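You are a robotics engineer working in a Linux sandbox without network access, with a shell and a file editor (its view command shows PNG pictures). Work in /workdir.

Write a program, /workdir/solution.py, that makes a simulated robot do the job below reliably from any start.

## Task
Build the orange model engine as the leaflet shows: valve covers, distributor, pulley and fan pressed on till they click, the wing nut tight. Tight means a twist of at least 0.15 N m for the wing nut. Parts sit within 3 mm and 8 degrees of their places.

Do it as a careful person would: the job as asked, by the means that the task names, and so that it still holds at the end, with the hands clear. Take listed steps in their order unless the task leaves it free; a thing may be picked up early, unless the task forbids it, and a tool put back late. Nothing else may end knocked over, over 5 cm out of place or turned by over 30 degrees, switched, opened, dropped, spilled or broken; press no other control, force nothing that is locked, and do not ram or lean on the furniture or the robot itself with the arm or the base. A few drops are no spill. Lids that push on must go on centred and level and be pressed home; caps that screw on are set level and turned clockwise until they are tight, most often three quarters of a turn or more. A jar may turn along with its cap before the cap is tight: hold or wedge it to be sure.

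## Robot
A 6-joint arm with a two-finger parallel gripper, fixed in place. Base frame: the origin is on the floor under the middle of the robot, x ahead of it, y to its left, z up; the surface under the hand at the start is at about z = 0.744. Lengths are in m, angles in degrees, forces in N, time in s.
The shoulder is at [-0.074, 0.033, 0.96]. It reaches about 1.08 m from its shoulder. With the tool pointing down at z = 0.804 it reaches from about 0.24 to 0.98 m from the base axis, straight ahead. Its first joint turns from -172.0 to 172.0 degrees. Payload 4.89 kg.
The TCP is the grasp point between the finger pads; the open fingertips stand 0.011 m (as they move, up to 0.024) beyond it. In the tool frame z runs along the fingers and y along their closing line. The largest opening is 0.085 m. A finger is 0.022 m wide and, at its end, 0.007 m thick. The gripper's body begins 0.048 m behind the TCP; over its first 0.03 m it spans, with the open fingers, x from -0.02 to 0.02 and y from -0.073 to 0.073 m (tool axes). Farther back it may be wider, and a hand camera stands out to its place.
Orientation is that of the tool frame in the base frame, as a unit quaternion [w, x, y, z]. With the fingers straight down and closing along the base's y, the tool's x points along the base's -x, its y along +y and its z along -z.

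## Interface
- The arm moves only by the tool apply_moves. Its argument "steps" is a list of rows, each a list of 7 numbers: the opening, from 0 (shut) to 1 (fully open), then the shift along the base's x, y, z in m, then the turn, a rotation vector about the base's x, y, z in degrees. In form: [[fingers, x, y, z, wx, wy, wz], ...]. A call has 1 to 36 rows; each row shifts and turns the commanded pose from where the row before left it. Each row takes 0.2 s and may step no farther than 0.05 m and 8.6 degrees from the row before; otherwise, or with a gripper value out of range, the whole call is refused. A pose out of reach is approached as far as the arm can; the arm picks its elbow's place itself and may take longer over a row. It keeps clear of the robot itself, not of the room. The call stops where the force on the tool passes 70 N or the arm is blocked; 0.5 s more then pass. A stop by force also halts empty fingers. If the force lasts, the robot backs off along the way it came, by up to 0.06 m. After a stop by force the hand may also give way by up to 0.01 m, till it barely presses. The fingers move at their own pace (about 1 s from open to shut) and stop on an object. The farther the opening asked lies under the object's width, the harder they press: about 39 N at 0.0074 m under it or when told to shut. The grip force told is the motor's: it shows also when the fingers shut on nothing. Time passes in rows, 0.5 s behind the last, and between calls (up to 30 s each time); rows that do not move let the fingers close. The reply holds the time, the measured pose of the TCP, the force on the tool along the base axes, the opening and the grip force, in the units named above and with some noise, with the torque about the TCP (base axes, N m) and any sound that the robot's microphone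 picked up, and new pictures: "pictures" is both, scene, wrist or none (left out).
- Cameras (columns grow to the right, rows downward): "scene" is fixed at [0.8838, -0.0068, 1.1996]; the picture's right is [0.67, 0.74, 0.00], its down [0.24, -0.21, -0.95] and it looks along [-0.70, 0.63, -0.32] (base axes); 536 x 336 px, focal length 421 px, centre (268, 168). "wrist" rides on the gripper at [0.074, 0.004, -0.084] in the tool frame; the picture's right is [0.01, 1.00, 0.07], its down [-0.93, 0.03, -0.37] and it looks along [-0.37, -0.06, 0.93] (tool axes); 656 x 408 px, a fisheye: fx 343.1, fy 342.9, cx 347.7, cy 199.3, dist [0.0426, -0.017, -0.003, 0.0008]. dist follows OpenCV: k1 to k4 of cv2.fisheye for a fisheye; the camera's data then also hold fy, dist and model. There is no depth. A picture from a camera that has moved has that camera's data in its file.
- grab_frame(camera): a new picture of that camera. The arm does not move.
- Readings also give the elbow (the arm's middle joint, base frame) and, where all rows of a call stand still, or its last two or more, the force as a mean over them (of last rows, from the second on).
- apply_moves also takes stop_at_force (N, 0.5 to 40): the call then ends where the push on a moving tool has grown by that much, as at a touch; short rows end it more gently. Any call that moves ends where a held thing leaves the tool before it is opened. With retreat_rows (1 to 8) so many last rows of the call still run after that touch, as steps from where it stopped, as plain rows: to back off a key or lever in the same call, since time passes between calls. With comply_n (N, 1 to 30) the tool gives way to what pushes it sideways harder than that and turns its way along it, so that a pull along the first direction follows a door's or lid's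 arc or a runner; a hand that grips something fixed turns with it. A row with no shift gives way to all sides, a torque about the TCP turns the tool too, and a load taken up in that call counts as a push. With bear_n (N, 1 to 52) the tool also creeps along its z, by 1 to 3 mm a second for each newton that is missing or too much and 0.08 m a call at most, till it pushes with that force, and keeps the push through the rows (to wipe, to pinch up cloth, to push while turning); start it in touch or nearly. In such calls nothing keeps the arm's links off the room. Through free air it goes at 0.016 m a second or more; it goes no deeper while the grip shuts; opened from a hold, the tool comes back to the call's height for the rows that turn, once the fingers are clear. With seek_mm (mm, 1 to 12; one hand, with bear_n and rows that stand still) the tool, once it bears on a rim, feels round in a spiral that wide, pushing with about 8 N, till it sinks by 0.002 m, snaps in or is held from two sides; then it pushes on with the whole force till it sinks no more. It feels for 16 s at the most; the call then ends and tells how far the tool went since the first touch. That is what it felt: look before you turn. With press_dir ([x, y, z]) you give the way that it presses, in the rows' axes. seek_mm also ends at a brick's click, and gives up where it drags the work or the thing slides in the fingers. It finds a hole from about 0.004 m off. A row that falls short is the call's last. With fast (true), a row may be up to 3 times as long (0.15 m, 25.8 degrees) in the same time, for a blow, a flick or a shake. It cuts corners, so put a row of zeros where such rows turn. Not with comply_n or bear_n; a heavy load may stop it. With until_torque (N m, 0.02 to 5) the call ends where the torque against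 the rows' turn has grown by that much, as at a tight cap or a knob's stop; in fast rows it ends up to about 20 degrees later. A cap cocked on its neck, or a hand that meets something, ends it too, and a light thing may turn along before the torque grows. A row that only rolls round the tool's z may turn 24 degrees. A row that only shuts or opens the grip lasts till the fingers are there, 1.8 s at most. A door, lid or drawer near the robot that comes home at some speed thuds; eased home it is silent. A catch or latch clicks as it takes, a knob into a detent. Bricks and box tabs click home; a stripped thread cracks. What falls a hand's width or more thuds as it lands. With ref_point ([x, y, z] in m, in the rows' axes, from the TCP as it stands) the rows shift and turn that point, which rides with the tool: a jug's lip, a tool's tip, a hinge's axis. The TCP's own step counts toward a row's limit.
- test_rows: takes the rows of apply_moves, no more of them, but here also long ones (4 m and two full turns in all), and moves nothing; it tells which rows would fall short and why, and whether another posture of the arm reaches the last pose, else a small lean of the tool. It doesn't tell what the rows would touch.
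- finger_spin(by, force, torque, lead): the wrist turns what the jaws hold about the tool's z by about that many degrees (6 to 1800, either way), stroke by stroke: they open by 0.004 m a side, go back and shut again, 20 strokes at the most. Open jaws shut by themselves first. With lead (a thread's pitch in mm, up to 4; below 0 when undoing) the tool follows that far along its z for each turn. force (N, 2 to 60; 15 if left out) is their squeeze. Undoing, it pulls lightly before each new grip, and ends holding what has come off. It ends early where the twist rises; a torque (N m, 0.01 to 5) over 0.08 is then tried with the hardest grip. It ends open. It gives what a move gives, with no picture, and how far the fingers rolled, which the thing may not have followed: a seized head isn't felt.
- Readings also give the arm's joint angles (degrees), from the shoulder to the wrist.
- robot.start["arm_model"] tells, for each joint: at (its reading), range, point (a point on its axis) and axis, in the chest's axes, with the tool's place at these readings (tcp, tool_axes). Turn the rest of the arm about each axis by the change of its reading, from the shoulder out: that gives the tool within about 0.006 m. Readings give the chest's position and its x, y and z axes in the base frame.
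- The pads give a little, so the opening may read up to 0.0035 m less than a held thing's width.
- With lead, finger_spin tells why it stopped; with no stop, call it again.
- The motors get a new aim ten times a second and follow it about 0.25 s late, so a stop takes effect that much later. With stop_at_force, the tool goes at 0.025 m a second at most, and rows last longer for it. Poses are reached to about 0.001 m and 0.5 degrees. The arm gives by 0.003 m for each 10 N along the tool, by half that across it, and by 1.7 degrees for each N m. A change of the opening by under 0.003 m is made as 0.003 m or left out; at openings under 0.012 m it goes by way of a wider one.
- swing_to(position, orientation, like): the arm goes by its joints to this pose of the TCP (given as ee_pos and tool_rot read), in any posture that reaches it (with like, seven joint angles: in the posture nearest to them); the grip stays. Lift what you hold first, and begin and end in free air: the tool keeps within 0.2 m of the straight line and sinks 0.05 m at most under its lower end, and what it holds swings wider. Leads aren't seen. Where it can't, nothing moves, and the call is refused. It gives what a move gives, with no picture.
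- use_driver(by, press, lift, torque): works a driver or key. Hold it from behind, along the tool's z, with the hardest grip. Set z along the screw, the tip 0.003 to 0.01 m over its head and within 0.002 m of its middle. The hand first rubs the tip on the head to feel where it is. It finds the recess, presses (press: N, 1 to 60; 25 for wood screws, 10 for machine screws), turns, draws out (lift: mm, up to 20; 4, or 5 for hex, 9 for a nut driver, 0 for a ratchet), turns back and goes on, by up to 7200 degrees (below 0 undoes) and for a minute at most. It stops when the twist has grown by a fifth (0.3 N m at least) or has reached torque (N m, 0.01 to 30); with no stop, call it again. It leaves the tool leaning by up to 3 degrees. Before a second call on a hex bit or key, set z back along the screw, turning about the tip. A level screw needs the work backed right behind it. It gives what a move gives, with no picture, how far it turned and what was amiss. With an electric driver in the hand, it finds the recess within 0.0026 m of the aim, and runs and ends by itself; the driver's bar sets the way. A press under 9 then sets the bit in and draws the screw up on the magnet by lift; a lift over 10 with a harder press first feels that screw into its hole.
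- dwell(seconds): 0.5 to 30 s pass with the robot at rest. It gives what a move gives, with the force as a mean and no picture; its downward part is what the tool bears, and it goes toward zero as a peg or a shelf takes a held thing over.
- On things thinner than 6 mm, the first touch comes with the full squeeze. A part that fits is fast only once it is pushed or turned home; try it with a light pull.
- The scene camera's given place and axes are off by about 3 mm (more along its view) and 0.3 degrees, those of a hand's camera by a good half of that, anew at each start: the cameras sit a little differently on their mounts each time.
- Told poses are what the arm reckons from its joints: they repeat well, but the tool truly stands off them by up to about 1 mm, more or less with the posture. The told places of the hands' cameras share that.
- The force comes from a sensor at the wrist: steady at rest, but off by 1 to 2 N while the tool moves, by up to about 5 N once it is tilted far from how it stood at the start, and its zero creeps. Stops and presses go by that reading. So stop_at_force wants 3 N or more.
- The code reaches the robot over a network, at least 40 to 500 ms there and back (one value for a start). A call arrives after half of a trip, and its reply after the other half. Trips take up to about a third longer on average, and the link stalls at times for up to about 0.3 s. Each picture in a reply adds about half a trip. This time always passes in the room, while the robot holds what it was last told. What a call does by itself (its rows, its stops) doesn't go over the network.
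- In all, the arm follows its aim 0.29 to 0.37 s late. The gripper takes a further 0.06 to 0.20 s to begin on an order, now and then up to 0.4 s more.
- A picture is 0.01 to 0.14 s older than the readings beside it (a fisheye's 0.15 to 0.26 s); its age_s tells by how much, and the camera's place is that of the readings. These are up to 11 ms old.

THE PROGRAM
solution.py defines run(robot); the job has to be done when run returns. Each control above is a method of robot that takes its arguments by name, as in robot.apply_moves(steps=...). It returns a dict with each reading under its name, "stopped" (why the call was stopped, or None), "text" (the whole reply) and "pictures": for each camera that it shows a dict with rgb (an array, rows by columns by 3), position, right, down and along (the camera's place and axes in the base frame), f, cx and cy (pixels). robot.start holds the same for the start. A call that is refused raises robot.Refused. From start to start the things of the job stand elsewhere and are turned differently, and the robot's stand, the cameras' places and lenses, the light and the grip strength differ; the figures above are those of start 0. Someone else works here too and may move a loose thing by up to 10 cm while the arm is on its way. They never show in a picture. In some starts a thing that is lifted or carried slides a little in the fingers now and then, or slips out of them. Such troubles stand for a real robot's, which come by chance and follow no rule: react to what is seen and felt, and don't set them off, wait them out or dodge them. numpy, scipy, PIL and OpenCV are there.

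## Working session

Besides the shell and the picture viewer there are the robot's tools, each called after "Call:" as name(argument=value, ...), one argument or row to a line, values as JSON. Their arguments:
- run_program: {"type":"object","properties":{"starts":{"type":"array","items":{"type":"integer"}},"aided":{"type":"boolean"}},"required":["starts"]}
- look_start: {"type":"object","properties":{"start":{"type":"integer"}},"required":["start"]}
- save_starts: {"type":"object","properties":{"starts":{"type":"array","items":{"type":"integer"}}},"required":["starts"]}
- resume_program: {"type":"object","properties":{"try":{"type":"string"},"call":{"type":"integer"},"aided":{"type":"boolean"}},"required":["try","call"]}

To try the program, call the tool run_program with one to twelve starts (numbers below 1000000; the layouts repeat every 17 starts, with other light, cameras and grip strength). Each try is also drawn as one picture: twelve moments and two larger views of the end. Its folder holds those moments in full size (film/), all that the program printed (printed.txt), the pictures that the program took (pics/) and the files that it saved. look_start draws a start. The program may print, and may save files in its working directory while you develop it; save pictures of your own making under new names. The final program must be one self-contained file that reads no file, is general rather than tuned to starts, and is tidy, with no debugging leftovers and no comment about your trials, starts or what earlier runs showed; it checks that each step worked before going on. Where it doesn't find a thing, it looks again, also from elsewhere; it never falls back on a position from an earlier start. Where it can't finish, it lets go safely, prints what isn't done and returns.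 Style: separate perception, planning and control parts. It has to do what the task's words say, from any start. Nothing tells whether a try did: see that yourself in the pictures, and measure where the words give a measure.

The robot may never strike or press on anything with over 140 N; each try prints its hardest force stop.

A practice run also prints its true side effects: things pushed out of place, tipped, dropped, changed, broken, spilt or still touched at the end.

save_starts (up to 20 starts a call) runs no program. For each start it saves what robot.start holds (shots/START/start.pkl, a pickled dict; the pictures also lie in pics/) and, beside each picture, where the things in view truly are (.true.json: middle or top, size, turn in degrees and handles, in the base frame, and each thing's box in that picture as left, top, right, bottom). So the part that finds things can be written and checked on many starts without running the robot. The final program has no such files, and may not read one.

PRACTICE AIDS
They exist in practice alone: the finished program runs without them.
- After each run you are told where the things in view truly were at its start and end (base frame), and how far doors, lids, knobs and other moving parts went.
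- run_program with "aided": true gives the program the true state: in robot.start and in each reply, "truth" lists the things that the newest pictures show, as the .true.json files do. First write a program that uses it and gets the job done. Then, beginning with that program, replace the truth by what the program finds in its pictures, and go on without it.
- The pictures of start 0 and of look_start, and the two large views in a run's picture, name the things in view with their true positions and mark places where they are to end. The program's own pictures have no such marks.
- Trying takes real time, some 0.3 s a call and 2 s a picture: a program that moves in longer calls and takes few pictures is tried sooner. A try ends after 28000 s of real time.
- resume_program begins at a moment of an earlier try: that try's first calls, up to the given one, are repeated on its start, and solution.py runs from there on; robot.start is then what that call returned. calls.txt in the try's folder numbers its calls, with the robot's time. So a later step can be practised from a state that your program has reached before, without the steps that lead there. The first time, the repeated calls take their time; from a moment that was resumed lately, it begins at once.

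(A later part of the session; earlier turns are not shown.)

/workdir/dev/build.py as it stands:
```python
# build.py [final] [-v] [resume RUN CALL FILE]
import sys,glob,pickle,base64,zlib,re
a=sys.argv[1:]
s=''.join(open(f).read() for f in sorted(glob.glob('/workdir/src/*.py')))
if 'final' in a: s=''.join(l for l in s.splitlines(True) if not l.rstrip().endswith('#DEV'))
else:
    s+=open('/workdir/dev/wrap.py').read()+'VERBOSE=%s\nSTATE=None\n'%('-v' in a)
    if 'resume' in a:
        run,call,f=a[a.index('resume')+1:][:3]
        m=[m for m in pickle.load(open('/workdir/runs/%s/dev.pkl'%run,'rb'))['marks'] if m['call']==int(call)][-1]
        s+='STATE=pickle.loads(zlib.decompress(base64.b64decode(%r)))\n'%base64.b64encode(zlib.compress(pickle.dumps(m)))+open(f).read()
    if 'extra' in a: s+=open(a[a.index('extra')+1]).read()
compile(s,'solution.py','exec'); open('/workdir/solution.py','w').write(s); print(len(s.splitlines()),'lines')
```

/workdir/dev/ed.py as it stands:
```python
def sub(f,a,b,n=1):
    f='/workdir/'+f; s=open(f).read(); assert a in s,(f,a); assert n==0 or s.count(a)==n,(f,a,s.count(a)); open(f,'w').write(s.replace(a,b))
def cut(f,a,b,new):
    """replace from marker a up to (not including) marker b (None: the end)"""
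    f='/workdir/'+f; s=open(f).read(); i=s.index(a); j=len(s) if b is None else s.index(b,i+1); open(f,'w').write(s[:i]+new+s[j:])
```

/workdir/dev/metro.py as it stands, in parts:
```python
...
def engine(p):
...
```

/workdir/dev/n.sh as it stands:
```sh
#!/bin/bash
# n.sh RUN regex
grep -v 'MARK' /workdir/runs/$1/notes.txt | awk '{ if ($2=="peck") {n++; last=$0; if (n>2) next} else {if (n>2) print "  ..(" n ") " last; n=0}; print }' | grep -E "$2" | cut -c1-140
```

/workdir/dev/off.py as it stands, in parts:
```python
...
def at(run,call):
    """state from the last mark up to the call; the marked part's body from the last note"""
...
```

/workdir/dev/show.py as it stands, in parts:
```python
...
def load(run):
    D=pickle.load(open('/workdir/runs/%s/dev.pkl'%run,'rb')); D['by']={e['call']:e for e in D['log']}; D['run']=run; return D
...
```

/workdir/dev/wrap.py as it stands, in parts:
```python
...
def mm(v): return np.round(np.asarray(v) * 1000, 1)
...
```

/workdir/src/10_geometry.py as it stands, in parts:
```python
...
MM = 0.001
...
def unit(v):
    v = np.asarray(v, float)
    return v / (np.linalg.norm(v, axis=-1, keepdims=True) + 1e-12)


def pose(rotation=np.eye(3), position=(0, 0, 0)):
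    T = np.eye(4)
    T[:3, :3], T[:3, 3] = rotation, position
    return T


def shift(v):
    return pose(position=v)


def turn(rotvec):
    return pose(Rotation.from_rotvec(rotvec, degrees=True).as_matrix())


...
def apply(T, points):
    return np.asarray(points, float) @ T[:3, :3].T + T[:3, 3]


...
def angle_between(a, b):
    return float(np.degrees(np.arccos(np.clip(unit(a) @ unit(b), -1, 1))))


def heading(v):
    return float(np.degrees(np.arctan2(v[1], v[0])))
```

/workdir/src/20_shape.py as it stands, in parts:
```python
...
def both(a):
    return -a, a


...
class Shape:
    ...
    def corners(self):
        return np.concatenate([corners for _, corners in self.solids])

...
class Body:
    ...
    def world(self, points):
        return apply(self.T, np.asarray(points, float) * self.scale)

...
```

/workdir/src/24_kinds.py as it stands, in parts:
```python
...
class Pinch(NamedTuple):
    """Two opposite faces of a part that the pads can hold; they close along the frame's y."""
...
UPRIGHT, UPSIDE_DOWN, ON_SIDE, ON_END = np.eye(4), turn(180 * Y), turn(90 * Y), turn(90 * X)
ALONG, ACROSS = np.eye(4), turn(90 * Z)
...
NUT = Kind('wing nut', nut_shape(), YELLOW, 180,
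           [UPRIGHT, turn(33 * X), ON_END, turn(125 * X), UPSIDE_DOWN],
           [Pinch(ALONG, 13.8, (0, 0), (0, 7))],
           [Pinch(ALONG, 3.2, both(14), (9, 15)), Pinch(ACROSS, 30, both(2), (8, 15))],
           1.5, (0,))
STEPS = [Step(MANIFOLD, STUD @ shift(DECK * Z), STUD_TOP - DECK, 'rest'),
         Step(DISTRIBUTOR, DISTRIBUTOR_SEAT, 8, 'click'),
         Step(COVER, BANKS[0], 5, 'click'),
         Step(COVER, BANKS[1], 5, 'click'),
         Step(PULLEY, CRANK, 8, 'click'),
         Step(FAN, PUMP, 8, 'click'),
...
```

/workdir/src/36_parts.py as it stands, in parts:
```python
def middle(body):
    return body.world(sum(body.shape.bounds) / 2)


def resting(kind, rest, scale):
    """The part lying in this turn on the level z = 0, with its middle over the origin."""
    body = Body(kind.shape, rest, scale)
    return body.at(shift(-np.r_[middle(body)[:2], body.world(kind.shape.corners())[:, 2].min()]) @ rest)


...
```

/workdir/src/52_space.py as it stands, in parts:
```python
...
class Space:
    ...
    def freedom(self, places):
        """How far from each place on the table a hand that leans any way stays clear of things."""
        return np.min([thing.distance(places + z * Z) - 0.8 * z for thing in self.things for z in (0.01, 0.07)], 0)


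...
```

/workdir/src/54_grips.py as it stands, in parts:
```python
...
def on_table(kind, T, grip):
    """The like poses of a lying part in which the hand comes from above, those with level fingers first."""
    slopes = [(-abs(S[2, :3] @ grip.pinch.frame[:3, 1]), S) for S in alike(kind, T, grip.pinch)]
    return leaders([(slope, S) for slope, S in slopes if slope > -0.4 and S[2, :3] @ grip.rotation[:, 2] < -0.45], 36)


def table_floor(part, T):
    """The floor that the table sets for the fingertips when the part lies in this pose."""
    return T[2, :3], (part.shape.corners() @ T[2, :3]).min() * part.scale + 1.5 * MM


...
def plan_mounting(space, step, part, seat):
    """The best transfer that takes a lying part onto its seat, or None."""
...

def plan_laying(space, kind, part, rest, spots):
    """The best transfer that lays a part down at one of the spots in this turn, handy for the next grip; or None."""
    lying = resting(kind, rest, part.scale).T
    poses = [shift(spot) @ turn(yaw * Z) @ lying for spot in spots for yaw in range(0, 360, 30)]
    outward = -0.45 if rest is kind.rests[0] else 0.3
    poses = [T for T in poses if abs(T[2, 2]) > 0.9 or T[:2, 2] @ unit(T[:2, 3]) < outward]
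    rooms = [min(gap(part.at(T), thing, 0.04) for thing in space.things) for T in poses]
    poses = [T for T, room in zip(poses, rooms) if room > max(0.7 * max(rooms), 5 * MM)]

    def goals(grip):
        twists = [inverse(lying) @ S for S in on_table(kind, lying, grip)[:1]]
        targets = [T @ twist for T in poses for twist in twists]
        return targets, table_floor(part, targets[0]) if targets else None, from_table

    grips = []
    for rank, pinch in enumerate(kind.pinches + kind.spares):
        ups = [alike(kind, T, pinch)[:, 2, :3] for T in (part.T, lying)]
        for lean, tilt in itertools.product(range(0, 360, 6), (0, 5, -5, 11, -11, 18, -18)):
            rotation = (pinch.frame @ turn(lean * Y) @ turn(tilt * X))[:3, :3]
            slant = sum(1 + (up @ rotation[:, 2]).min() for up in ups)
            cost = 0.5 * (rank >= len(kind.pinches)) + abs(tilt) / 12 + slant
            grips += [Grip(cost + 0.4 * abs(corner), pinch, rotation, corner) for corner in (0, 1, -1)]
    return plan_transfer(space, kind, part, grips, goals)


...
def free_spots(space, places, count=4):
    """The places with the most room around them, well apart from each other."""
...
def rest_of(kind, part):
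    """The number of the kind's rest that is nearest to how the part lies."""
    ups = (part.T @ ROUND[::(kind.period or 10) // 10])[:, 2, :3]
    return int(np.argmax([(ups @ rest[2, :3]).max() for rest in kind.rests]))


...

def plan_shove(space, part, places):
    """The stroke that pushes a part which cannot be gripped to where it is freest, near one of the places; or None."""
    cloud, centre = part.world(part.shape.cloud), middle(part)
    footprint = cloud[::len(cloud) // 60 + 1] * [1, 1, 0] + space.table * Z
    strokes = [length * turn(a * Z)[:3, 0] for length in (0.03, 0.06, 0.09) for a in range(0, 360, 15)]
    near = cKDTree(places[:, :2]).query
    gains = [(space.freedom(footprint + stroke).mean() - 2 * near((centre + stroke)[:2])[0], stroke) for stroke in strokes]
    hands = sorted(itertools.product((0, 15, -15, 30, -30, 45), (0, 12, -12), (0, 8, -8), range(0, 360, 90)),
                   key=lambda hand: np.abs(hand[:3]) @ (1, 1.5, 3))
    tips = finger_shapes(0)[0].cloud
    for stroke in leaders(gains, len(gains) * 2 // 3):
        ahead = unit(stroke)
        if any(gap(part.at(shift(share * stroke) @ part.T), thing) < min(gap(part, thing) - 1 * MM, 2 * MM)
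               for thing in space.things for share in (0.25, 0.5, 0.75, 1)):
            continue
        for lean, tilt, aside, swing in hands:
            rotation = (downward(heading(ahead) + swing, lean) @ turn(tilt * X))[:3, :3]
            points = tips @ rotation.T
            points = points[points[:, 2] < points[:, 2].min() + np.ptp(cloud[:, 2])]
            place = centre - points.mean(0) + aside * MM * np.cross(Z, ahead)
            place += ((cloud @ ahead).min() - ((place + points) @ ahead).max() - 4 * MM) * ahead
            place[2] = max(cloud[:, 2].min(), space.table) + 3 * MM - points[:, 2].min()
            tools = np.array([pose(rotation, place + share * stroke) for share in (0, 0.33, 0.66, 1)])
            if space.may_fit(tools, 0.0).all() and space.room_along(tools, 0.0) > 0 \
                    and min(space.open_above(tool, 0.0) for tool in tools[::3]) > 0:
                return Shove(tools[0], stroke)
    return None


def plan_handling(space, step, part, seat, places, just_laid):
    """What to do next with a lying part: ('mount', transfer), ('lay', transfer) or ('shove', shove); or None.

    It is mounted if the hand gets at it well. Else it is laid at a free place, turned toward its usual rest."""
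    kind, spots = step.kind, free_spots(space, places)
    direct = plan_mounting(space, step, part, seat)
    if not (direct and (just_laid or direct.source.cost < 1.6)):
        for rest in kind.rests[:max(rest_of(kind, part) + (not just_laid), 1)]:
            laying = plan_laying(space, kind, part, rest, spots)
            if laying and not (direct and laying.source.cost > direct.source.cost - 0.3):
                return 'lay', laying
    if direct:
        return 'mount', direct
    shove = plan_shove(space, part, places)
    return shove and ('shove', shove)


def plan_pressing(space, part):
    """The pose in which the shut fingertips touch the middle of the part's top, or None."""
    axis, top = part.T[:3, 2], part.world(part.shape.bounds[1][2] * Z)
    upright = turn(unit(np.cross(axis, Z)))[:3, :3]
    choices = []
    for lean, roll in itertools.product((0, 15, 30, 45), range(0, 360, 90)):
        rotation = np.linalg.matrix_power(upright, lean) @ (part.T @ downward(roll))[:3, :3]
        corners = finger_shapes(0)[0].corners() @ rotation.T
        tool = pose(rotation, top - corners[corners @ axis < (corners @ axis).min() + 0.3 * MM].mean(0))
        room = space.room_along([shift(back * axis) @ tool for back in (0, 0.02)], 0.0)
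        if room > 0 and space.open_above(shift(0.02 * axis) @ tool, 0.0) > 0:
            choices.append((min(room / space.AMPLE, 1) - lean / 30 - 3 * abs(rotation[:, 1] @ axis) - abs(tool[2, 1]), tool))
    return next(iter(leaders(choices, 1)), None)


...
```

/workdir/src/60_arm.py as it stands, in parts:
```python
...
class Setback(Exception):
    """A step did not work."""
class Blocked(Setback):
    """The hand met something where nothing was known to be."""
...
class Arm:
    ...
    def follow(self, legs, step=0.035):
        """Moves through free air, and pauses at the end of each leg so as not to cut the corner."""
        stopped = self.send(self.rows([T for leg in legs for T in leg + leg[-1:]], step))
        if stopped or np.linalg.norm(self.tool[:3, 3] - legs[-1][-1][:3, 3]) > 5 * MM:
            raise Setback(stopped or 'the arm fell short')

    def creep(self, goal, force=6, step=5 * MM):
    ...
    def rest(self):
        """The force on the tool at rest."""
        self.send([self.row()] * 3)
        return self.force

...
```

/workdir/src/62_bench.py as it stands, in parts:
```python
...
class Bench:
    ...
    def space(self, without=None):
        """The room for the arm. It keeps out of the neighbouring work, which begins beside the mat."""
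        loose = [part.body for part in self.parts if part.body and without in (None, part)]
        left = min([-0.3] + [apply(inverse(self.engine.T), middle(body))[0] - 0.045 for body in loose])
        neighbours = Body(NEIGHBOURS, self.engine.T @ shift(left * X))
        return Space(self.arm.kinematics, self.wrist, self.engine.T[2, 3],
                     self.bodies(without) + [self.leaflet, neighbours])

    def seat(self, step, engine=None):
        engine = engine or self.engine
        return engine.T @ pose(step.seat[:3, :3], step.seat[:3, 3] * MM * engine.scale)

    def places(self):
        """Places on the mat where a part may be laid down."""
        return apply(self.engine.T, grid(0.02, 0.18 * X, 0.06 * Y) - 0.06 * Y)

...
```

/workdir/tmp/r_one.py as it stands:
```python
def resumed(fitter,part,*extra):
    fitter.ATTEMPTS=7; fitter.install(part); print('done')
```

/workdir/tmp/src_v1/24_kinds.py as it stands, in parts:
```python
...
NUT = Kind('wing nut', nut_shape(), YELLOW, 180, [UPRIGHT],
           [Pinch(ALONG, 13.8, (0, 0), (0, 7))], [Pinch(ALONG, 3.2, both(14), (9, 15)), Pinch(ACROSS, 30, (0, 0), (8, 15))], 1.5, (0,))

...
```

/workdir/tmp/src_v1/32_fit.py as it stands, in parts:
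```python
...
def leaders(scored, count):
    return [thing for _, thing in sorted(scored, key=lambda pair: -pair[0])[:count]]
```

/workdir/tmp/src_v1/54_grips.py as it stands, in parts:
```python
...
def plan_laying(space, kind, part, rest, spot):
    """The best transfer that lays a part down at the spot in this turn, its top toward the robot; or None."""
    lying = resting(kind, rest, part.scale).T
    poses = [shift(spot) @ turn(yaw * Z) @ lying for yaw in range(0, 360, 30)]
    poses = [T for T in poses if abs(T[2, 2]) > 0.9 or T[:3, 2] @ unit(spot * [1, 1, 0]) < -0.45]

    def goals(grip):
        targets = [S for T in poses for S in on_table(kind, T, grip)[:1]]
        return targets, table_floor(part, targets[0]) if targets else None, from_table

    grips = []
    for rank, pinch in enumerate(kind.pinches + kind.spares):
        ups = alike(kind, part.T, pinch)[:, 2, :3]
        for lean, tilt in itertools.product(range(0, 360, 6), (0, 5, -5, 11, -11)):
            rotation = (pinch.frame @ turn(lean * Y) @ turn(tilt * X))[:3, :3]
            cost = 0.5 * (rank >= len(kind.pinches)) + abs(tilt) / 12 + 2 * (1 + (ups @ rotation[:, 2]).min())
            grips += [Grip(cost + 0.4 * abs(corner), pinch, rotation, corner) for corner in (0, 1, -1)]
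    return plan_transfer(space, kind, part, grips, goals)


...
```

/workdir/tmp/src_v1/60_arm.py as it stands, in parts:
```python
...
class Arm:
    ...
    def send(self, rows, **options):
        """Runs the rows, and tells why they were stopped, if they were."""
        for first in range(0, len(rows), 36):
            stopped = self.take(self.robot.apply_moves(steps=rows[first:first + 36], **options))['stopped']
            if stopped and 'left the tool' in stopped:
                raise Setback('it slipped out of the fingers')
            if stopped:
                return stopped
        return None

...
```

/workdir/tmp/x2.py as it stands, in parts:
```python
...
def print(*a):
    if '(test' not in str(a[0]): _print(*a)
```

Call:
resume_program(
  try="019_start10",
  call=875,
  aided=true,
)

```text
start 10: the program ran to its end; ended at 3293 s after 188 calls; force stops 0; side effects: none; picture: runs/022_start10/film.png
truly, at the start (base frame, m): intake manifold middle [0.482, 0.572, 0.75], turned -56.0 degrees; carburetor middle [0.616, 0.526, 0.751], turned 28.0 degrees; round air cleaner middle [0.587, 0.599, 0.749], turned 47.0 degrees; distributor middle [0.406, 0.788, 0.749], turned 11.0 degrees; finned valve cover middle [0.312, 0.591, 0.748], turned 18.0 degrees; finned valve cover middle [0.341, 0.728, 0.748], turned 12.0 degrees; crank pulley middle [0.581, 0.704, 0.747], turned 43.0 degrees; cooling fan middle [0.532, 0.534, 0.753], turned 155.0 degrees; wing nut middle [0.126, 0.623, 0.746], turned 140.0 degrees
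truly, at the end (base frame, m): intake manifold middle [0.441, 0.689, 0.85], turned -13.0 degrees; carburetor middle [0.44, 0.689, 0.866], turned -13.0 degrees; round air cleaner middle [0.441, 0.689, 0.885], turned -113.0 degrees; distributor middle [0.43, 0.642, 0.856], turned -173.0 degrees; finned valve cover middle [0.397, 0.691, 0.842], turned 167.0 degrees; finned valve cover middle [0.481, 0.673, 0.842], turned -13.0 degrees; crank pulley middle [0.426, 0.622, 0.794], turned -13.0 degrees; cooling fan middle [0.423, 0.608, 0.825], turned 167.0 degrees; wing nut middle [0.617, 0.635, 0.748], turned 30.0 degrees; model engine leaflet middle [0.49, 0.91, 0.872], turned -13.0 degrees
truly, parts that move: flat teal box right side turns from 90 (shut) to 0 (open) degrees: 0 at the start, 0 to 0 on the way, 0 at the end; flat teal box right front ear turns from 90 (shut) to 0 (open) degrees: -0 at the start, -0 to -0 on the way, -0 at the end; flat teal box right back ear turns from 90 (shut) to 0 (open) degrees: 0 at the start, 0 to 0 on the way, 0 at the end; flat teal box back wall turns from 90 (shut) to 0 (open) degrees: -0 at the start, -0 to -0 on the way, -0 at the end; flat teal box right lid wing turns from 90 (shut) to 0 (open) degrees: 0 at the start, 0 to 0 on the way, 0 at the end
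wing nut: the arm fell short
wing nut: the fingers did not get hold of it
wing nut: it slipped out of the fingers
wing nut: the arm fell short
wing nut: it slipped out of the fingers
Traceback (most recent call last):
  File "solution.py", line 2159, in run
    fitter, extra = restore(Logged(robot)); resumed(fitter, *extra)
                                            ~~~~~~~^^^^^^^^^^^^^^^^
  File "solution.py", line 2170, in resumed
    fitter.ATTEMPTS=7; fitter.install(part); print('done')
                       ~~~~~~~~~~~~~~^^^^^^
  File "solution.py", line 1821, in install
    raise Failure(f'the {part.kind.name} does not go on')
<run_path>.Failure: the wing nut does not go on

calls 1063 real 412s cpu 72s
```

```bash
cd /workdir && dev/n.sh 022_start10 '.' | grep -v "inspect wing nut 1" | cut -c1-110; python - <<'E'
import pickle
D=pickle.load(open('/workdir/runs/022_start10/dev.pkl','rb'))
for e in D['log']:
    if 'out of reach' in e.get('text','') or 'would fall' in e.get('text',''): print(e['call'],e['name'],len(e['kw']['steps']),e.get('joint angles'),[l for l in e['text'].split('\n') if 'short' in l])
E
```

```text
885 inspect wing nut 3 [(0.42, 90), (0.26, 125)] err[ 0.7 -0.  -0.3]
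885 plan lay 3.2 lean 7 58 tilt 33
889 pregrasp wing nut 0.51 [ 0.   0.1 -0.1] err[ 0.7  0.1 -0.4]
891 grip False [-0.3  1.4  4. ] 28.8 19.2 46.2 [-2.03  0.14  4.99]
893 SETBACK wing nut the arm fell short
903 inspect wing nut 3 [(0.45, 89), (0.31, 125)] err[-0.1 -0.5 -0.6]
903 plan lay 2.9 lean 11 57 tilt 33
907 pregrasp wing nut 0.57 [ 0.  -0.1  0.1] err[-0.1 -0.6 -0.4]
909 grip False [0.2 0.4 3.4] 28.8 19.6 46.7 [-1.57  1.63  4.13]
911 SETBACK wing nut the fingers did not get hold of it
934 stock wing nut [0.25, 0.14]
957 stock wing nut [0.25, 0.15]
967 inspect wing nut 3 [(0.56, 123), (0.25, 90)] err[ 0.1  0.4 -1.6]
967 plan lay 1.1 lean 9 24 tilt 90
971 pregrasp wing nut 0.47 [ 0.1 -0.1  0.2] err[ 0.2  0.3 -1.4]
973 grip False [ 0.6  0.5 -0.3] 28.8 28.9 47.1 [ 0.31  0.65 -0.33]
975 load nut [0.56, 0.57, 0.57] [-0.1  0.4  0.2] [ 0.  -0.1 -0.1] err[ 0.1 -0.2 -0.7]
980 SETBACK wing nut it slipped out of the fingers
990 inspect wing nut 3 [(0.42, 89), (0.26, 125)] err[ 0.6 -0.1 -0.3]
990 plan lay 4.3 lean 5 53 tilt 33
994 pregrasp wing nut 0.6 [ 0.1  0.  -0. ] err[ 0.7 -0.1 -0.4]
996 grip False [-0.7  1.3  5.8] 28.8 14.1 46.7 [-2.25  0.4   4.92]
998 SETBACK wing nut the arm fell short
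1009 inspect wing nut 3 [(0.59, 123), (0.23, 90)] err[ 0.5 -0.5 -1.7]
1009 plan lay 1.2 lean 15 18 tilt 90
1013 pregrasp wing nut 0.62 [-0.2 -0.1  0. ] err[ 0.4 -0.6 -1.7]
1015 grip False [0.5 0.2 0.8] 28.8 28.9 46.2 [-0.77  0.23  0.02]
1017 load nut [0.67, 0.67, 0.68] [-0.2  0.4  0.3] [-0.1 -0.1  0.1] err[-0.1 -0.3 -1.6]
1021 laid [ 0.5 -0.  -1.1]
1033 inspect wing nut 3 [(0.46, 90), (0.28, 125)] err[ 0.5  0.3 -0.7]
1033 plan lay 3.8 lean 1 59 tilt 33
1037 pregrasp wing nut 0.62 [ 0. -0.  0.] err[ 0.5  0.3 -0.7]
1039 SETBACK wing nut it slipped out of the fingers
1049 inspect wing nut 3 [(0.66, 123), (0.27, 90)] err[ 0.  -0.6 -1.3]
1049 plan lay 2.9 lean 57 33 tilt 33
1053 pregrasp wing nut 0.64 [0.  0.  0.1] err[ 0.  -0.6 -1.2]
1055 grip False [ 0.   0.7 -0.5] 28.8 28.9 46.8 [-3.27  1.94 -0.37]
1057 load nut [0.48, 0.49, 0.46] [0.7 0.7 0.5] [ 0.1 -0.  -0.3] err[ 0.3  0.2 -1. ]
1061 laid [-0.1  0.2 -0.2]
```

```bash
cd /workdir && ls runs/022_start10/film | tail -3; python - <<'E'
import cv2
im=cv2.imread('/workdir/runs/022_start10/film.png'); cv2.imwrite('/workdir/tmp/a.png',im[600:,640:])
E
```

```text
09_2289s.png
10_2816s.png
11_3293s.png
```

View /workdir/tmp/a.png

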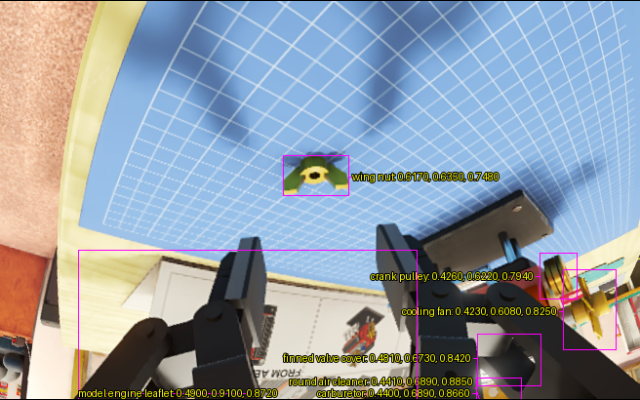

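```bash
cd /workdir && python - <<'E'
import sys; sys.path.insert(0,'dev')
from ed import *
sub('src/24_kinds.py','turn(33 * X), ON_END, turn(125 * X)','turn(33 * X), turn(125 * X), ON_END')
sub('src/24_kinds.py','Pinch(ACROSS, 30, both(2), (8, 15))','Pinch(ACROSS, 30, (0, 0), (8, 15))')
sub('src/54_grips.py','slope > -0.4','slope > -0.32')
sub('src/54_grips.py','(0, 5, -5, 11, -11, 18, -18)','(0, 5, -5, 11, -11)')
sub('src/54_grips.py','''    """The stroke that pushes a part which cannot be gripped to where it is freest, near one of the places; or None."""''','''    """The stroke that pushes a part which cannot be gripped to where it is freest, near one of the places; or None.

    A part on its side is best pushed along its axis: it does not roll then, and may tip into a handier rest."""''')
sub('src/54_grips.py','''    gains = [(space.freedom(footprint + stroke).mean() - 2 * near((centre + stroke)[:2])[0], stroke) for stroke in strokes]
''','''    gains = [(min(space.freedom(footprint + stroke).mean(), 0.05) - 2 * near((centre + stroke)[:2])[0]
              + 0.1 * unit(stroke) @ part.T[:3, 2], stroke) for stroke in strokes]
''')
sub('src/60_arm.py','''        if stopped or np.linalg.norm(self.tool[:3, 3] - legs[-1][-1][:3, 3]) > 5 * MM:
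            raise Setback(stopped or 'the arm fell short')
''','''        if stopped:
            raise Blocked(stopped)
''')
E
cat > tmp/t33.py <<'E'
exec(open('dev/off.py').read())
for call in (882,913,944,956,968,980,992,1004):
    f,b,arm,part=at('019_start10',call); c=part.body
    e=[LOG[k] for k in range(call,call+7) if 'stop_at_force' in LOG[k]['kw']]; d=np.array(e[1]['ee_pos'])-e[0]['ee_pos']
    sp=b.space(part); a,t=plan_handling(sp,part.step,c,b.seat(part.step),b.places(),False)
    print(call,'was',round(unit(d)@c.T[:3,2],2),a,a=='shove' and round(unit(t.stroke)@c.T[:3,2],2))
E
python tmp/t33.py; python dev/build.py resume 019_start10 875 tmp/r_one.py
```

```text
882 was -0.71 shove 0.97
913 was -0.7 shove 0.97
944 was -0.69 shove 0.97
956 was -0.67 shove 1.0
968 was 0.94 shove 0.93
980 was -1.0 shove 1.0
992 was 0.89 shove 0.89
1004 was -0.98 shove 1.0
2173 lines
```

Call:
resume_program(
  try="019_start10",
  call=875,
  aided=true,
)

```text
start 10: the program ran to its end; ended at 3154 s after 114 calls; force stops 0; side effects: none; picture: runs/023_start10/film.png
truly, at the start (base frame, m): intake manifold middle [0.482, 0.572, 0.75], turned -56.0 degrees; carburetor middle [0.616, 0.526, 0.751], turned 28.0 degrees; round air cleaner middle [0.587, 0.599, 0.749], turned 47.0 degrees; distributor middle [0.406, 0.788, 0.749], turned 11.0 degrees; finned valve cover middle [0.312, 0.591, 0.748], turned 18.0 degrees; finned valve cover middle [0.341, 0.728, 0.748], turned 12.0 degrees; crank pulley middle [0.581, 0.704, 0.747], turned 43.0 degrees; cooling fan middle [0.532, 0.534, 0.753], turned 155.0 degrees; wing nut middle [0.126, 0.623, 0.746], turned 140.0 degrees
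truly, at the end (base frame, m): intake manifold middle [0.441, 0.689, 0.85], turned -13.0 degrees; carburetor middle [0.44, 0.689, 0.866], turned -13.0 degrees; round air cleaner middle [0.441, 0.689, 0.885], turned -113.0 degrees; distributor middle [0.43, 0.642, 0.856], turned -173.0 degrees; finned valve cover middle [0.397, 0.691, 0.842], turned 167.0 degrees; finned valve cover middle [0.481, 0.673, 0.842], turned -13.0 degrees; crank pulley middle [0.426, 0.622, 0.794], turned -13.0 degrees; cooling fan middle [0.423, 0.608, 0.825], turned 167.0 degrees; wing nut middle [0.495, 0.609, 0.746], turned -88.0 degrees; model engine leaflet middle [0.49, 0.91, 0.872], turned -13.0 degrees
Traceback (most recent call last):
  File "solution.py", line 2162, in run
    fitter, extra = restore(Logged(robot)); resumed(fitter, *extra)
                                            ~~~~~~~^^^^^^^^^^^^^^^^
  File "solution.py", line 2173, in resumed
    fitter.ATTEMPTS=7; fitter.install(part); print('done')
                       ~~~~~~~~~~~~~~^^^^^^
  File "solution.py", line 1824, in install
    raise Failure(f'the {part.kind.name} does not go on')
<run_path>.Failure: the wing nut does not go on

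calls 989 real 279s cpu 50s
```

```bash
cd /workdir && dev/n.sh 023_start10 '.' | grep -v "inspect wing nut 1" | cut -c1-110; python dev/show.py 023_start10 'inspect wing nut 3' 300 4 2.0
```

```text
885 inspect wing nut 3 [(0.48, 90), (0.3, 125)] err[ 0.8  0.4 -0.6]
885 plan shove
901 inspect wing nut 3 [(0.49, 89), (0.24, 125)] err[ 0.4 -0.7 -0.8]
901 plan shove
917 inspect wing nut 3 [(0.49, 90), (0.25, 125)] err[ 0.8 -0.3 -0.8]
917 plan shove
934 inspect wing nut 3 [(0.51, 90), (0.2, 125)] err[ 0.2  0.1 -1.1]
934 plan shove
951 inspect wing nut 3 [(0.59, 124), (0.4, 90)] err[ 0.2 -0.6 -1.7]
951 plan shove
967 inspect wing nut 3 [(0.66, 124), (0.35, 90)] err[ 0.   0.2 -1.7]
967 plan shove
983 inspect wing nut 3 [(0.42, 90), (0.2, 125)] err[ 0.4 -0.2 -0.1]
983 plan shove
```

View /workdir/tmp/a.png

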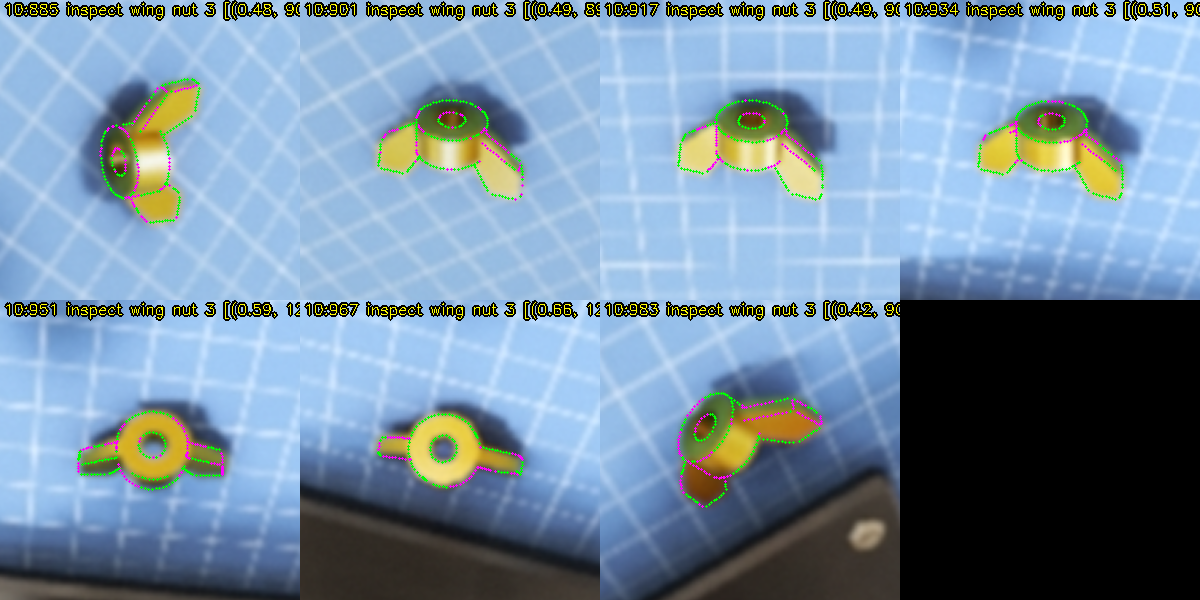

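```bash
cd /workdir && python - <<'E'
import sys; sys.path.insert(0,'dev')
from ed import *
cut('src/54_grips.py','def plan_shove','    hands = sorted','''def freeing_strokes(space, part, places):
    """Strokes that take a part to where it is free and near one of the places, the best first."""
    cloud = part.world(part.shape.cloud)
    footprint = cloud[::len(cloud) // 60 + 1] * [1, 1, 0] + space.table * Z
    strokes = [length * turn(a * Z)[:3, 0] for length in (0.03, 0.06, 0.09) for a in range(0, 360, 15)]
    strays = cKDTree(places[:, :2]).query((middle(part) + strokes)[:, :2])[0]
    gains = [(space.freedom(footprint + stroke).mean() - 2 * stray, stroke) for stroke, stray in zip(strokes, strays)]
    return leaders(gains, len(gains) * 2 // 3)


def plan_shove(space, part, strokes, height):
    """The first of the strokes that the fingers can give a part, with their tips at this height on it; or None."""
    cloud, centre = part.world(part.shape.cloud), middle(part)
''')
sub('src/54_grips.py','for stroke in leaders(gains, len(gains) * 2 // 3):','for stroke in strokes:')
sub('src/54_grips.py','space.table) + 3 * MM - points','space.table) + height - points')
sub('src/54_grips.py','''    shove = plan_shove(space, part, places)
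''','''    topple = kind is NUT and abs(part.T[2, 2]) < 0.2
    shove = plan_shove(space, part, [apply(turn(a * Z), 0.012 * part.T[:3, 2]) for a in (0, 20, -20) if topple], 0.0105) \\
        or plan_shove(space, part, freeing_strokes(space, part, places), 3 * MM)
''')
sub('src/54_grips.py','''turned toward its usual rest."""''','''turned toward its usual rest.
    What cannot be gripped is pushed free; a nut that has rolled onto one wing is toppled onto both."""''')
sub('src/54_grips.py','0.012 * part.T[:3, 2])','0.012 * part.T[:3, 2] * [1, 1, 0])')
E
python dev/build.py resume 019_start10 875 tmp/r_one.py
```

```text
2179 lines
```

Call:
resume_program(
  try="019_start10",
  call=875,
  aided=true,
)

```text
start 10: the program ran to its end; ended at 3165 s after 136 calls; force stops 0; side effects: none; picture: runs/024_start10/film.png
truly, at the start (base frame, m): intake manifold middle [0.482, 0.572, 0.75], turned -56.0 degrees; carburetor middle [0.616, 0.526, 0.751], turned 28.0 degrees; round air cleaner middle [0.587, 0.599, 0.749], turned 47.0 degrees; distributor middle [0.406, 0.788, 0.749], turned 11.0 degrees; finned valve cover middle [0.312, 0.591, 0.748], turned 18.0 degrees; finned valve cover middle [0.341, 0.728, 0.748], turned 12.0 degrees; crank pulley middle [0.581, 0.704, 0.747], turned 43.0 degrees; cooling fan middle [0.532, 0.534, 0.753], turned 155.0 degrees; wing nut middle [0.126, 0.623, 0.746], turned 140.0 degrees
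truly, at the end (base frame, m): intake manifold middle [0.441, 0.689, 0.85], turned -13.0 degrees; carburetor middle [0.44, 0.689, 0.866], turned -13.0 degrees; round air cleaner middle [0.441, 0.689, 0.885], turned -113.0 degrees; distributor middle [0.43, 0.642, 0.856], turned -173.0 degrees; finned valve cover middle [0.397, 0.691, 0.842], turned 167.0 degrees; finned valve cover middle [0.481, 0.673, 0.842], turned -13.0 degrees; crank pulley middle [0.426, 0.622, 0.794], turned -13.0 degrees; cooling fan middle [0.423, 0.608, 0.825], turned 167.0 degrees; wing nut middle [0.25, 0.673, 0.746], turned 28.0 degrees; boxed car middle [0.043, 0.816, 0.757], turned 26.0 degrees; model engine leaflet middle [0.49, 0.91, 0.872], turned -13.0 degrees; flat teal box right side middle [-0.039, 0.799, 0.74], turned to 0.0 degrees (shut 90.0, open 0.0); flat teal box right front ear middle [-0.059, 0.709, 0.74], turned to -0.0 degrees (shut 90.0, open 0.0); flat teal box right back ear middle [-0.019, 0.887, 0.74], turned to 0.0 degrees (shut 90.0, open 0.0); flat teal box middle [-0.134, 0.821, 0.74], turned -13.0 degrees; flat teal box front wall middle [-0.154, 0.732, 0.74], turned to -0.0 degrees (shut 90.0, open 0.0)
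truly, parts that move: flat teal box right side turns from 90 (shut) to 0 (open) degrees: 0 at the start, 0 to 0 on the way, 0 at the end; flat teal box right front ear turns from 90 (shut) to 0 (open) degrees: -0 at the start, -0 to -0 on the way, -0 at the end; flat teal box right back ear turns from 90 (shut) to 0 (open) degrees: 0 at the start, 0 to 0 on the way, 0 at the end; flat teal box front wall turns from 90 (shut) to 0 (open) degrees: -0 at the start, -0 to -0 on the way, -0 at the end; flat teal box right lid wing turns from 90 (shut) to 0 (open) degrees: 0 at the start, 0 to 0 on the way, 0 at the end; flat teal box inner wall turns from 90 (shut) to 0 (open) degrees: 0 at the start, 0 to 0 on the way, 0 at the end
Traceback (most recent call last):
  File "solution.py", line 2168, in run
    fitter, extra = restore(Logged(robot)); resumed(fitter, *extra)
                                            ~~~~~~~^^^^^^^^^^^^^^^^
  File "solution.py", line 2179, in resumed
    fitter.ATTEMPTS=7; fitter.install(part); print('done')
                       ~~~~~~~~~~~~~~^^^^^^
  File "solution.py", line 1830, in install
    raise Failure(f'the {part.kind.name} does not go on')
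<run_path>.Failure: the wing nut does not go on

calls 1011 real 305s cpu 44s
```

```bash
cd /workdir && dev/n.sh 024_start10 'inspect wing nut 3|plan|SETB|laid|seated|twist' | cut -c1-110
```

```text
885 inspect wing nut 3 [(0.45, 92), (0.18, 125)] err[ 0.6  0.2 -0.3]
885 plan shove
901 inspect wing nut 3 [(0.56, 123), (0.22, 90)] err[ 0.6  0.1 -1.5]
901 plan lay 0.7 lean 3 1 tilt 125
913 laid [0.7 0.3 0. ]
925 inspect wing nut 3 [(0.6, 123), (0.27, 90)] err[ 0.4  0.  -1.5]
925 plan shove
941 inspect wing nut 3 [(0.64, 123), (0.28, 90)] err[ 0.2 -0.1 -1.8]
941 plan lay 0.8 lean 3 1 tilt 125
953 laid [-0.1 -0.3 -0.1]
965 inspect wing nut 3 [(0.57, 124), (0.25, 90)] err[ 0.4  0.2 -1.5]
965 plan shove
981 inspect wing nut 3 [(0.61, 123), (0.33, 90)] err[ 0.5  0.2 -1.5]
981 plan lay 0.8 lean 3 1 tilt 125
993 laid [ 0.2  0.5 -0.1]
1005 inspect wing nut 3 [(0.64, 123), (0.29, 90)] err[-0.2 -0.  -1.4]
1005 plan shove
```

```bash
cd /workdir && cat > tmp/t33.py <<'E'
exec(open('dev/off.py').read())
import collections; cnt=collections.Counter()
_bb=best_berth
def best_berth(space,poses,part,hold,width,ways,bound):
    r=_bb(space,poses,part,hold,width,ways,bound); cnt[('tgt' if len(poses)>2 else 'src',bool(r))]+=1; return r
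_h=hold_for
def hold_for(p,g,fl):
    r=_h(p,g,fl); cnt['hold',round(angle_between(-g.rotation[:,2],fl[0][0]),-1),r is not None]+=1; return r
for run,call in (('024_start10',925),('024_start10',941),('022_start10',1049)):
    f,b,arm,part=at(run,call); c=part.body; sp=b.space(part); cnt.clear()
    t=plan_laying(sp,NUT,c,NUT.rests[1],free_spots(sp,b.places())); print(c.T[2,:3],round(unit(c.T[:2,2])@unit(c.T[:2,3]),2),bool(t),dict(cnt))
    if t: print(t.hold,t.source.tool[:3,2],c.T[:3,2])
E
python tmp/t33.py
```

```text
[-0.01  0.84 -0.55] 0.32 False {('hold', 50.0, False): 60, ('hold', 40.0, False): 30, ('hold', 30.0, False): 48, ('hold', 60.0, False): 42}
[ 0.01  0.84 -0.55] -0.43 False {('hold', 50.0, False): 60, ('hold', 40.0, False): 30, ('hold', 30.0, False): 48, ('hold', 60.0, False): 48}
[-0.    0.84 -0.55] -0.31 False {('hold', 50.0, False): 60, ('hold', 40.0, False): 30, ('hold', 30.0, False): 48, ('hold', 60.0, False): 48}
```

```bash
cd /workdir && python - <<'E'
import sys; sys.path.insert(0,'dev')
from ed import *
sub('src/24_kinds.py','Pinch(ACROSS, 30, (0, 0), (8, 15))','Pinch(ACROSS, 30, both(2), (7, 15))')
cut('src/54_grips.py','def plan_handling','def plan_pressing','''def plan_handling(space, step, part, seat, places, just_laid):
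    """What to do next with a lying part: ('mount', transfer), ('lay', transfer) or ('shove', shove); or None.

    It is mounted if the hand gets at it well. Else it is laid at a free place, turned toward its usual rest.
    What cannot be gripped is pushed free; a nut that has rolled onto one wing is first toppled onto both."""
    kind, spots = step.kind, free_spots(space, places)
    if kind is NUT and abs(part.T[2, 2]) < 0.2:
        shove = plan_shove(space, part, [0.012 * turn((heading(part.T[:3, 2]) + a) * Z)[:3, 0] for a in (0, 20, -20)], 0.0105)
        if shove:
            return 'shove', shove
    direct = plan_mounting(space, step, part, seat)
    if not (direct and (just_laid or direct.source.cost < 1.6)):
        for rest in kind.rests[:max(rest_of(kind, part) + (not just_laid), 1)]:
            laying = plan_laying(space, kind, part, rest, spots)
            if laying and not (direct and laying.source.cost > direct.source.cost - 0.3):
                return 'lay', laying
    if direct:
        return 'mount', direct
    shove = plan_shove(space, part, freeing_strokes(space, part, places), 3 * MM)
    return shove and ('shove', shove)


''')
E
cat >> tmp/t33.py <<'E'
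for run,call in (('024_start10',941),('018_start1',40)):
    f,b,arm,part=at(run,call); sp=b.space(part); sp.things[1:-2]=[]
    for x in (-.18,.18):
        out=[]
        for yaw in range(0,360,45):
            r=resting(NUT,NUT.rests[2],b.engine.scale); p=apply(b.engine.T,(x,-.06,0)); c=r.at(shift(p)@turn(yaw*Z)@r.T)
            t=plan_laying(sp,NUT,c,NUT.rests[1],free_spots(sp,b.places())); out.append((round(unit(c.T[:2,2])@unit(p[:2]),1),t and round(angle_between(-t.source.tool[:3,2],Z))))
        print(out)
E
python tmp/t33.py | tail -8
```

```text
[[-0.   -0.41 -0.91  0.  ]
 [-1.    0.    0.    0.  ]
 [ 0.    0.91 -0.41  0.03]
 [ 0.    0.    0.    1.  ]] [-0.37  0.75 -0.54] [ 0.37 -0.75 -0.55]
[(-0.9, None), (-0.4, 59), (0.4, None), (0.9, None), (0.9, None), (0.4, None), (-0.4, None), (-0.9, None)]
[(-0.7, 59), (0.0, 59), (0.7, None), (1.0, None), (0.7, None), (-0.0, None), (-0.7, None), (-1.0, None)]
[(-0.8, 59), (-0.1, None), (0.6, None), (1.0, None), (0.8, None), (0.1, None), (-0.6, None), (-1.0, None)]
[(-0.4, 59), (0.4, 59), (0.9, None), (0.9, None), (0.4, None), (-0.4, None), (-0.9, None), (-0.9, 59)]
```

```bash
cd /workdir && python - <<'E'
import sys; sys.path.insert(0,'dev')
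from ed import *
sub('src/54_grips.py','''def plan_laying(space, kind, part, rest, spots):
    """The best transfer that lays a part down at one of the spots in this turn, handy for the next grip; or None."""
    lying = resting(kind, rest, part.scale).T
''','''def plan_laying(space, kind, part, rest, spots, height=0.0):
    """The best transfer that lays a part down at one of the spots in this turn, handy for the next grip; or None.

    The part is let go at the given height over the table."""
    lying = shift(height * Z) @ resting(kind, rest, part.scale).T
''')
sub('src/54_grips.py','''        for rest in kind.rests[:max(rest_of(kind, part) + (not just_laid), 1)]:
            laying = plan_laying(space, kind, part, rest, spots)
''','''        rests = kind.rests[:max(rest_of(kind, part) + (not just_laid), 1)]
        for rest, height in itertools.product(rests, (0, 2 * MM, 4.5 * MM) if kind is NUT else (0,)):
            laying = plan_laying(space, kind, part, rest, spots, height)
''')
E
cat > tmp/t33.py <<'E'
exec(open('dev/off.py').read())
for run,call in (('024_start10',941),('018_start1',40)):
    f,b,arm,part=at(run,call); sp=b.space(part); sp.things[1:-2]=[]
    for x in (-.18,.18):
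        out=[]
        for yaw in range(0,360,45):
            r=resting(NUT,NUT.rests[2],b.engine.scale); p=apply(b.engine.T,(x,-.06,0)); c=r.at(shift(p)@turn(yaw*Z)@r.T)
            a,t=plan_handling(sp,STEPS[-1],c,b.seat(STEPS[-1]),b.places(),True); out.append((round(unit(c.T[:2,2])@unit(p[:2]),1),a=='lay' and (round(angle_between(-t.source.tool[:3,2],Z)),rest_of(NUT,c.at(t.target.part)),mm(c.at(t.target.part).world(NUT.shape.corners())[:,2].min()-sp.table))))
        print(out)
E
python tmp/t33.py; grep MARK runs/024_start10/notes.txt | head -4
```

```text
[(-0.9, False), (-0.4, (59, 1, 0.0)), (0.4, False), (0.9, False), (0.9, False), (0.4, False), (-0.4, False), (-0.9, False)]
[(-0.7, (59, 1, 0.0)), (0.0, (59, 1, 0.0)), (0.7, False), (1.0, False), (0.7, False), (-0.0, False), (-0.7, False), (-1.0, False)]
[(-0.8, (59, 1, 0.0)), (-0.1, False), (0.6, False), (1.0, False), (0.8, False), (0.1, False), (-0.6, False), (-1.0, False)]
[(-0.4, (59, 1, 0.0)), (0.4, (59, 1, 0.0)), (0.9, False), (0.9, False), (0.4, False), (-0.4, False), (-0.9, False), (-0.9, (59, 1, 0.0))]
875 MARK 1
891 MARK 1
915 MARK 1
931 MARK 1
```

```bash
cd /workdir && sed -i 's/(0, 2 \* MM, 4.5 \* MM) if kind is NUT/(0, 7 * MM) if kind is NUT/' src/54_grips.py && python tmp/t33.py && python dev/build.py resume 024_start10 915 tmp/r_one.py
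```

```text
[(-0.9, False), (-0.4, (59, 1, 0.0)), (0.4, False), (0.9, False), (0.9, False), (0.4, False), (-0.4, False), (-0.9, False)]
[(-0.7, (59, 1, 0.0)), (0.0, (59, 1, 0.0)), (0.7, False), (1.0, False), (0.7, False), (-0.0, False), (-0.7, False), (-1.0, False)]
[(-0.8, (59, 1, 0.0)), (-0.1, False), (0.6, False), (1.0, False), (0.8, False), (0.1, False), (-0.6, False), (-1.0, False)]
[(-0.4, (59, 1, 0.0)), (0.4, (59, 1, 0.0)), (0.9, False), (0.9, False), (0.4, False), (-0.4, False), (-0.9, False), (-0.9, (59, 1, 0.0))]
2184 lines
```

```bash
cd /workdir && python - <<'E'
import sys; sys.path.insert(0,'dev')
from ed import *
sub('src/54_grips.py','def table_floor(part, T):','def table_floor(part, T, height=0.0):')
sub('src/54_grips.py','when the part lies in this pose.','when the part is in this pose, at this height over it.')
sub('src/54_grips.py','* part.scale + 1.5 * MM\n','* part.scale - height + 1.5 * MM\n')
sub('src/54_grips.py','table_floor(part, targets[0])','table_floor(part, targets[0], height)')
E
python tmp/t33.py && python dev/build.py resume 024_start10 915 tmp/r_one.py
```

```text
[(-0.9, (47, 1, 7.0)), (-0.4, (59, 1, 0.0)), (0.4, False), (0.9, (47, 1, 7.0)), (0.9, (47, 1, 7.0)), (0.4, False), (-0.4, False), (-0.9, (47, 1, 7.0))]
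[(-0.7, (59, 1, 0.0)), (0.0, (59, 1, 0.0)), (0.7, (29, 1, 7.0)), (1.0, False), (0.7, (29, 1, 7.0)), (-0.0, False), (-0.7, (41, 1, 7.0)), (-1.0, (47, 1, 7.0))]
[(-0.8, (59, 1, 0.0)), (-0.1, (41, 1, 7.0)), (0.6, False), (1.0, (47, 1, 7.0)), (0.8, (47, 1, 7.0)), (0.1, False), (-0.6, (35, 1, 7.0)), (-1.0, (47, 1, 7.0))]
[(-0.4, (59, 1, 0.0)), (0.4, (59, 1, 0.0)), (0.9, (47, 1, 7.0)), (0.9, (47, 1, 7.0)), (0.4, (29, 1, 7.0)), (-0.4, False), (-0.9, (47, 1, 7.0)), (-0.9, (59, 1, 0.0))]
2184 lines
```

Call:
resume_program(
  try="024_start10",
  call=915,
  aided=true,
)

```text
start 10: the program ran to its end; ended at 3482 s after 184 calls; force stops 0; side effects: none; picture: runs/025_start10/film.png
truly, at the start (base frame, m): intake manifold middle [0.482, 0.572, 0.75], turned -56.0 degrees; carburetor middle [0.616, 0.526, 0.751], turned 28.0 degrees; round air cleaner middle [0.587, 0.599, 0.749], turned 47.0 degrees; distributor middle [0.406, 0.788, 0.749], turned 11.0 degrees; finned valve cover middle [0.312, 0.591, 0.748], turned 18.0 degrees; finned valve cover middle [0.341, 0.728, 0.748], turned 12.0 degrees; crank pulley middle [0.581, 0.704, 0.747], turned 43.0 degrees; cooling fan middle [0.532, 0.534, 0.753], turned 155.0 degrees; wing nut middle [0.126, 0.623, 0.746], turned 140.0 degrees
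truly, at the end (base frame, m): intake manifold middle [0.441, 0.689, 0.85], turned -13.0 degrees; carburetor middle [0.44, 0.689, 0.866], turned -13.0 degrees; round air cleaner middle [0.441, 0.689, 0.885], turned -113.0 degrees; distributor middle [0.43, 0.642, 0.856], turned -173.0 degrees; finned valve cover middle [0.397, 0.691, 0.842], turned 167.0 degrees; finned valve cover middle [0.481, 0.673, 0.842], turned -13.0 degrees; crank pulley middle [0.426, 0.622, 0.794], turned -13.0 degrees; cooling fan middle [0.423, 0.608, 0.825], turned 167.0 degrees; wing nut middle [0.441, 0.689, 0.9], turned -59.0 degrees; model engine leaflet middle [0.49, 0.91, 0.872], turned -13.0 degrees
truly, parts that move: flat teal box right side turns from 90 (shut) to 0 (open) degrees: 0 at the start, 0 to 0 on the way, 0 at the end; flat teal box right front ear turns from 90 (shut) to 0 (open) degrees: -0 at the start, -0 to -0 on the way, -0 at the end; flat teal box right back ear turns from 90 (shut) to 0 (open) degrees: 0 at the start, 0 to 0 on the way, 0 at the end; flat teal box front wall turns from 90 (shut) to 0 (open) degrees: -0 at the start, -0 to -0 on the way, -0 at the end; flat teal box right lid wing turns from 90 (shut) to 0 (open) degrees: 0 at the start, 0 to 0 on the way, 0 at the end; flat teal box inner wall turns from 90 (shut) to 0 (open) degrees: 0 at the start, 0 to 0 on the way, 0 at the end; flat teal box wall top turns from 90 (shut) to 0 (open) degrees: -0 at the start, -0 to -0 on the way, -0 at the end
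wing nut: it slipped out of the fingers
done
calls 1099 real 600s cpu 41s
```

```bash
cd /workdir && dev/n.sh 025_start10 'inspect wing nut 3|plan|SETB|laid|seated|twist|grip' | cut -c1-110
```

```text
925 inspect wing nut 3 [(0.63, 123), (0.26, 90)] err[ 0.4 -0.2 -1.7]
925 plan shove
941 inspect wing nut 3 [(0.54, 123), (0.3, 90)] err[ 0.4  0.4 -1.5]
941 plan lay 2.9 lean 57 33 tilt 33
947 grip False [-0.1  0.1  0.8] 28.8 28.9 46.7 [-3.19  1.82 -0.04]
954 SETBACK wing nut it slipped out of the fingers
964 inspect wing nut 3 [(0.43, 87), (0.23, 125)] err[ 0.1 -0.3  0.6]
964 plan shove
980 inspect wing nut 3 [(0.52, 125), (0.25, 90)] err[ 0.2 -0.3 -1.1]
980 plan lay 2.2 lean 47 45 tilt 33
986 grip False [ 0.4 -0.6 -0.9] 28.8 28.9 46.3 [1.26 0.72 0.05]
993 laid [ 0.3  0.4 -1.6]
1005 inspect wing nut 3 [(0.67, 0), (0.33, 180)] err[ 0.6 -0.2 -1.3]
1005 plan mount 2.2 lean 0 0 tilt 0
1011 grip False [-0.4  0.2 -0.2] 13.2 12.6 46.8 [-0.41  0.49  0.09]
1075 twist 0.11 -0.01 11.8 None
1076 twist 0.15 -0.01 11.8 None
1077 twist 0.14 -0.01 11.8 None
1078 twist 0.18 -0.01 11.8 None
1079 twist 0.21 -0.01 11.8 None
1080 twist 0.21 -0.01 11.8 None
1081 twist 0.15 -0.01 12.6 None
1082 twist 0.18 -0.01 12.6 None
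1083 twist 0.1 -0.01 12.6 None
1084 twist 0.08 -0.01 12.6 None
1085 twist 0.05 -0.01 12.6 None
1086 twist 0.03 -0.01 12.6 None
1091 twist 0.21 -0.01 11.5 None
1092 twist 0.23 -0.01 11.5 None
1093 twist 0.3 -0.01 11.8 None
1096 seated wing nut True 0.14 [-0.1 -0.   0.3] [ -0.1  -0.1 135. ] err[ 0.1  0.1 -0.7]
1099 seated wing nut True 0.4 [-0.   0.1 -0.4] [ -0.6   0.5 133.5] err[ 0.2  0.3 -1.4]
```

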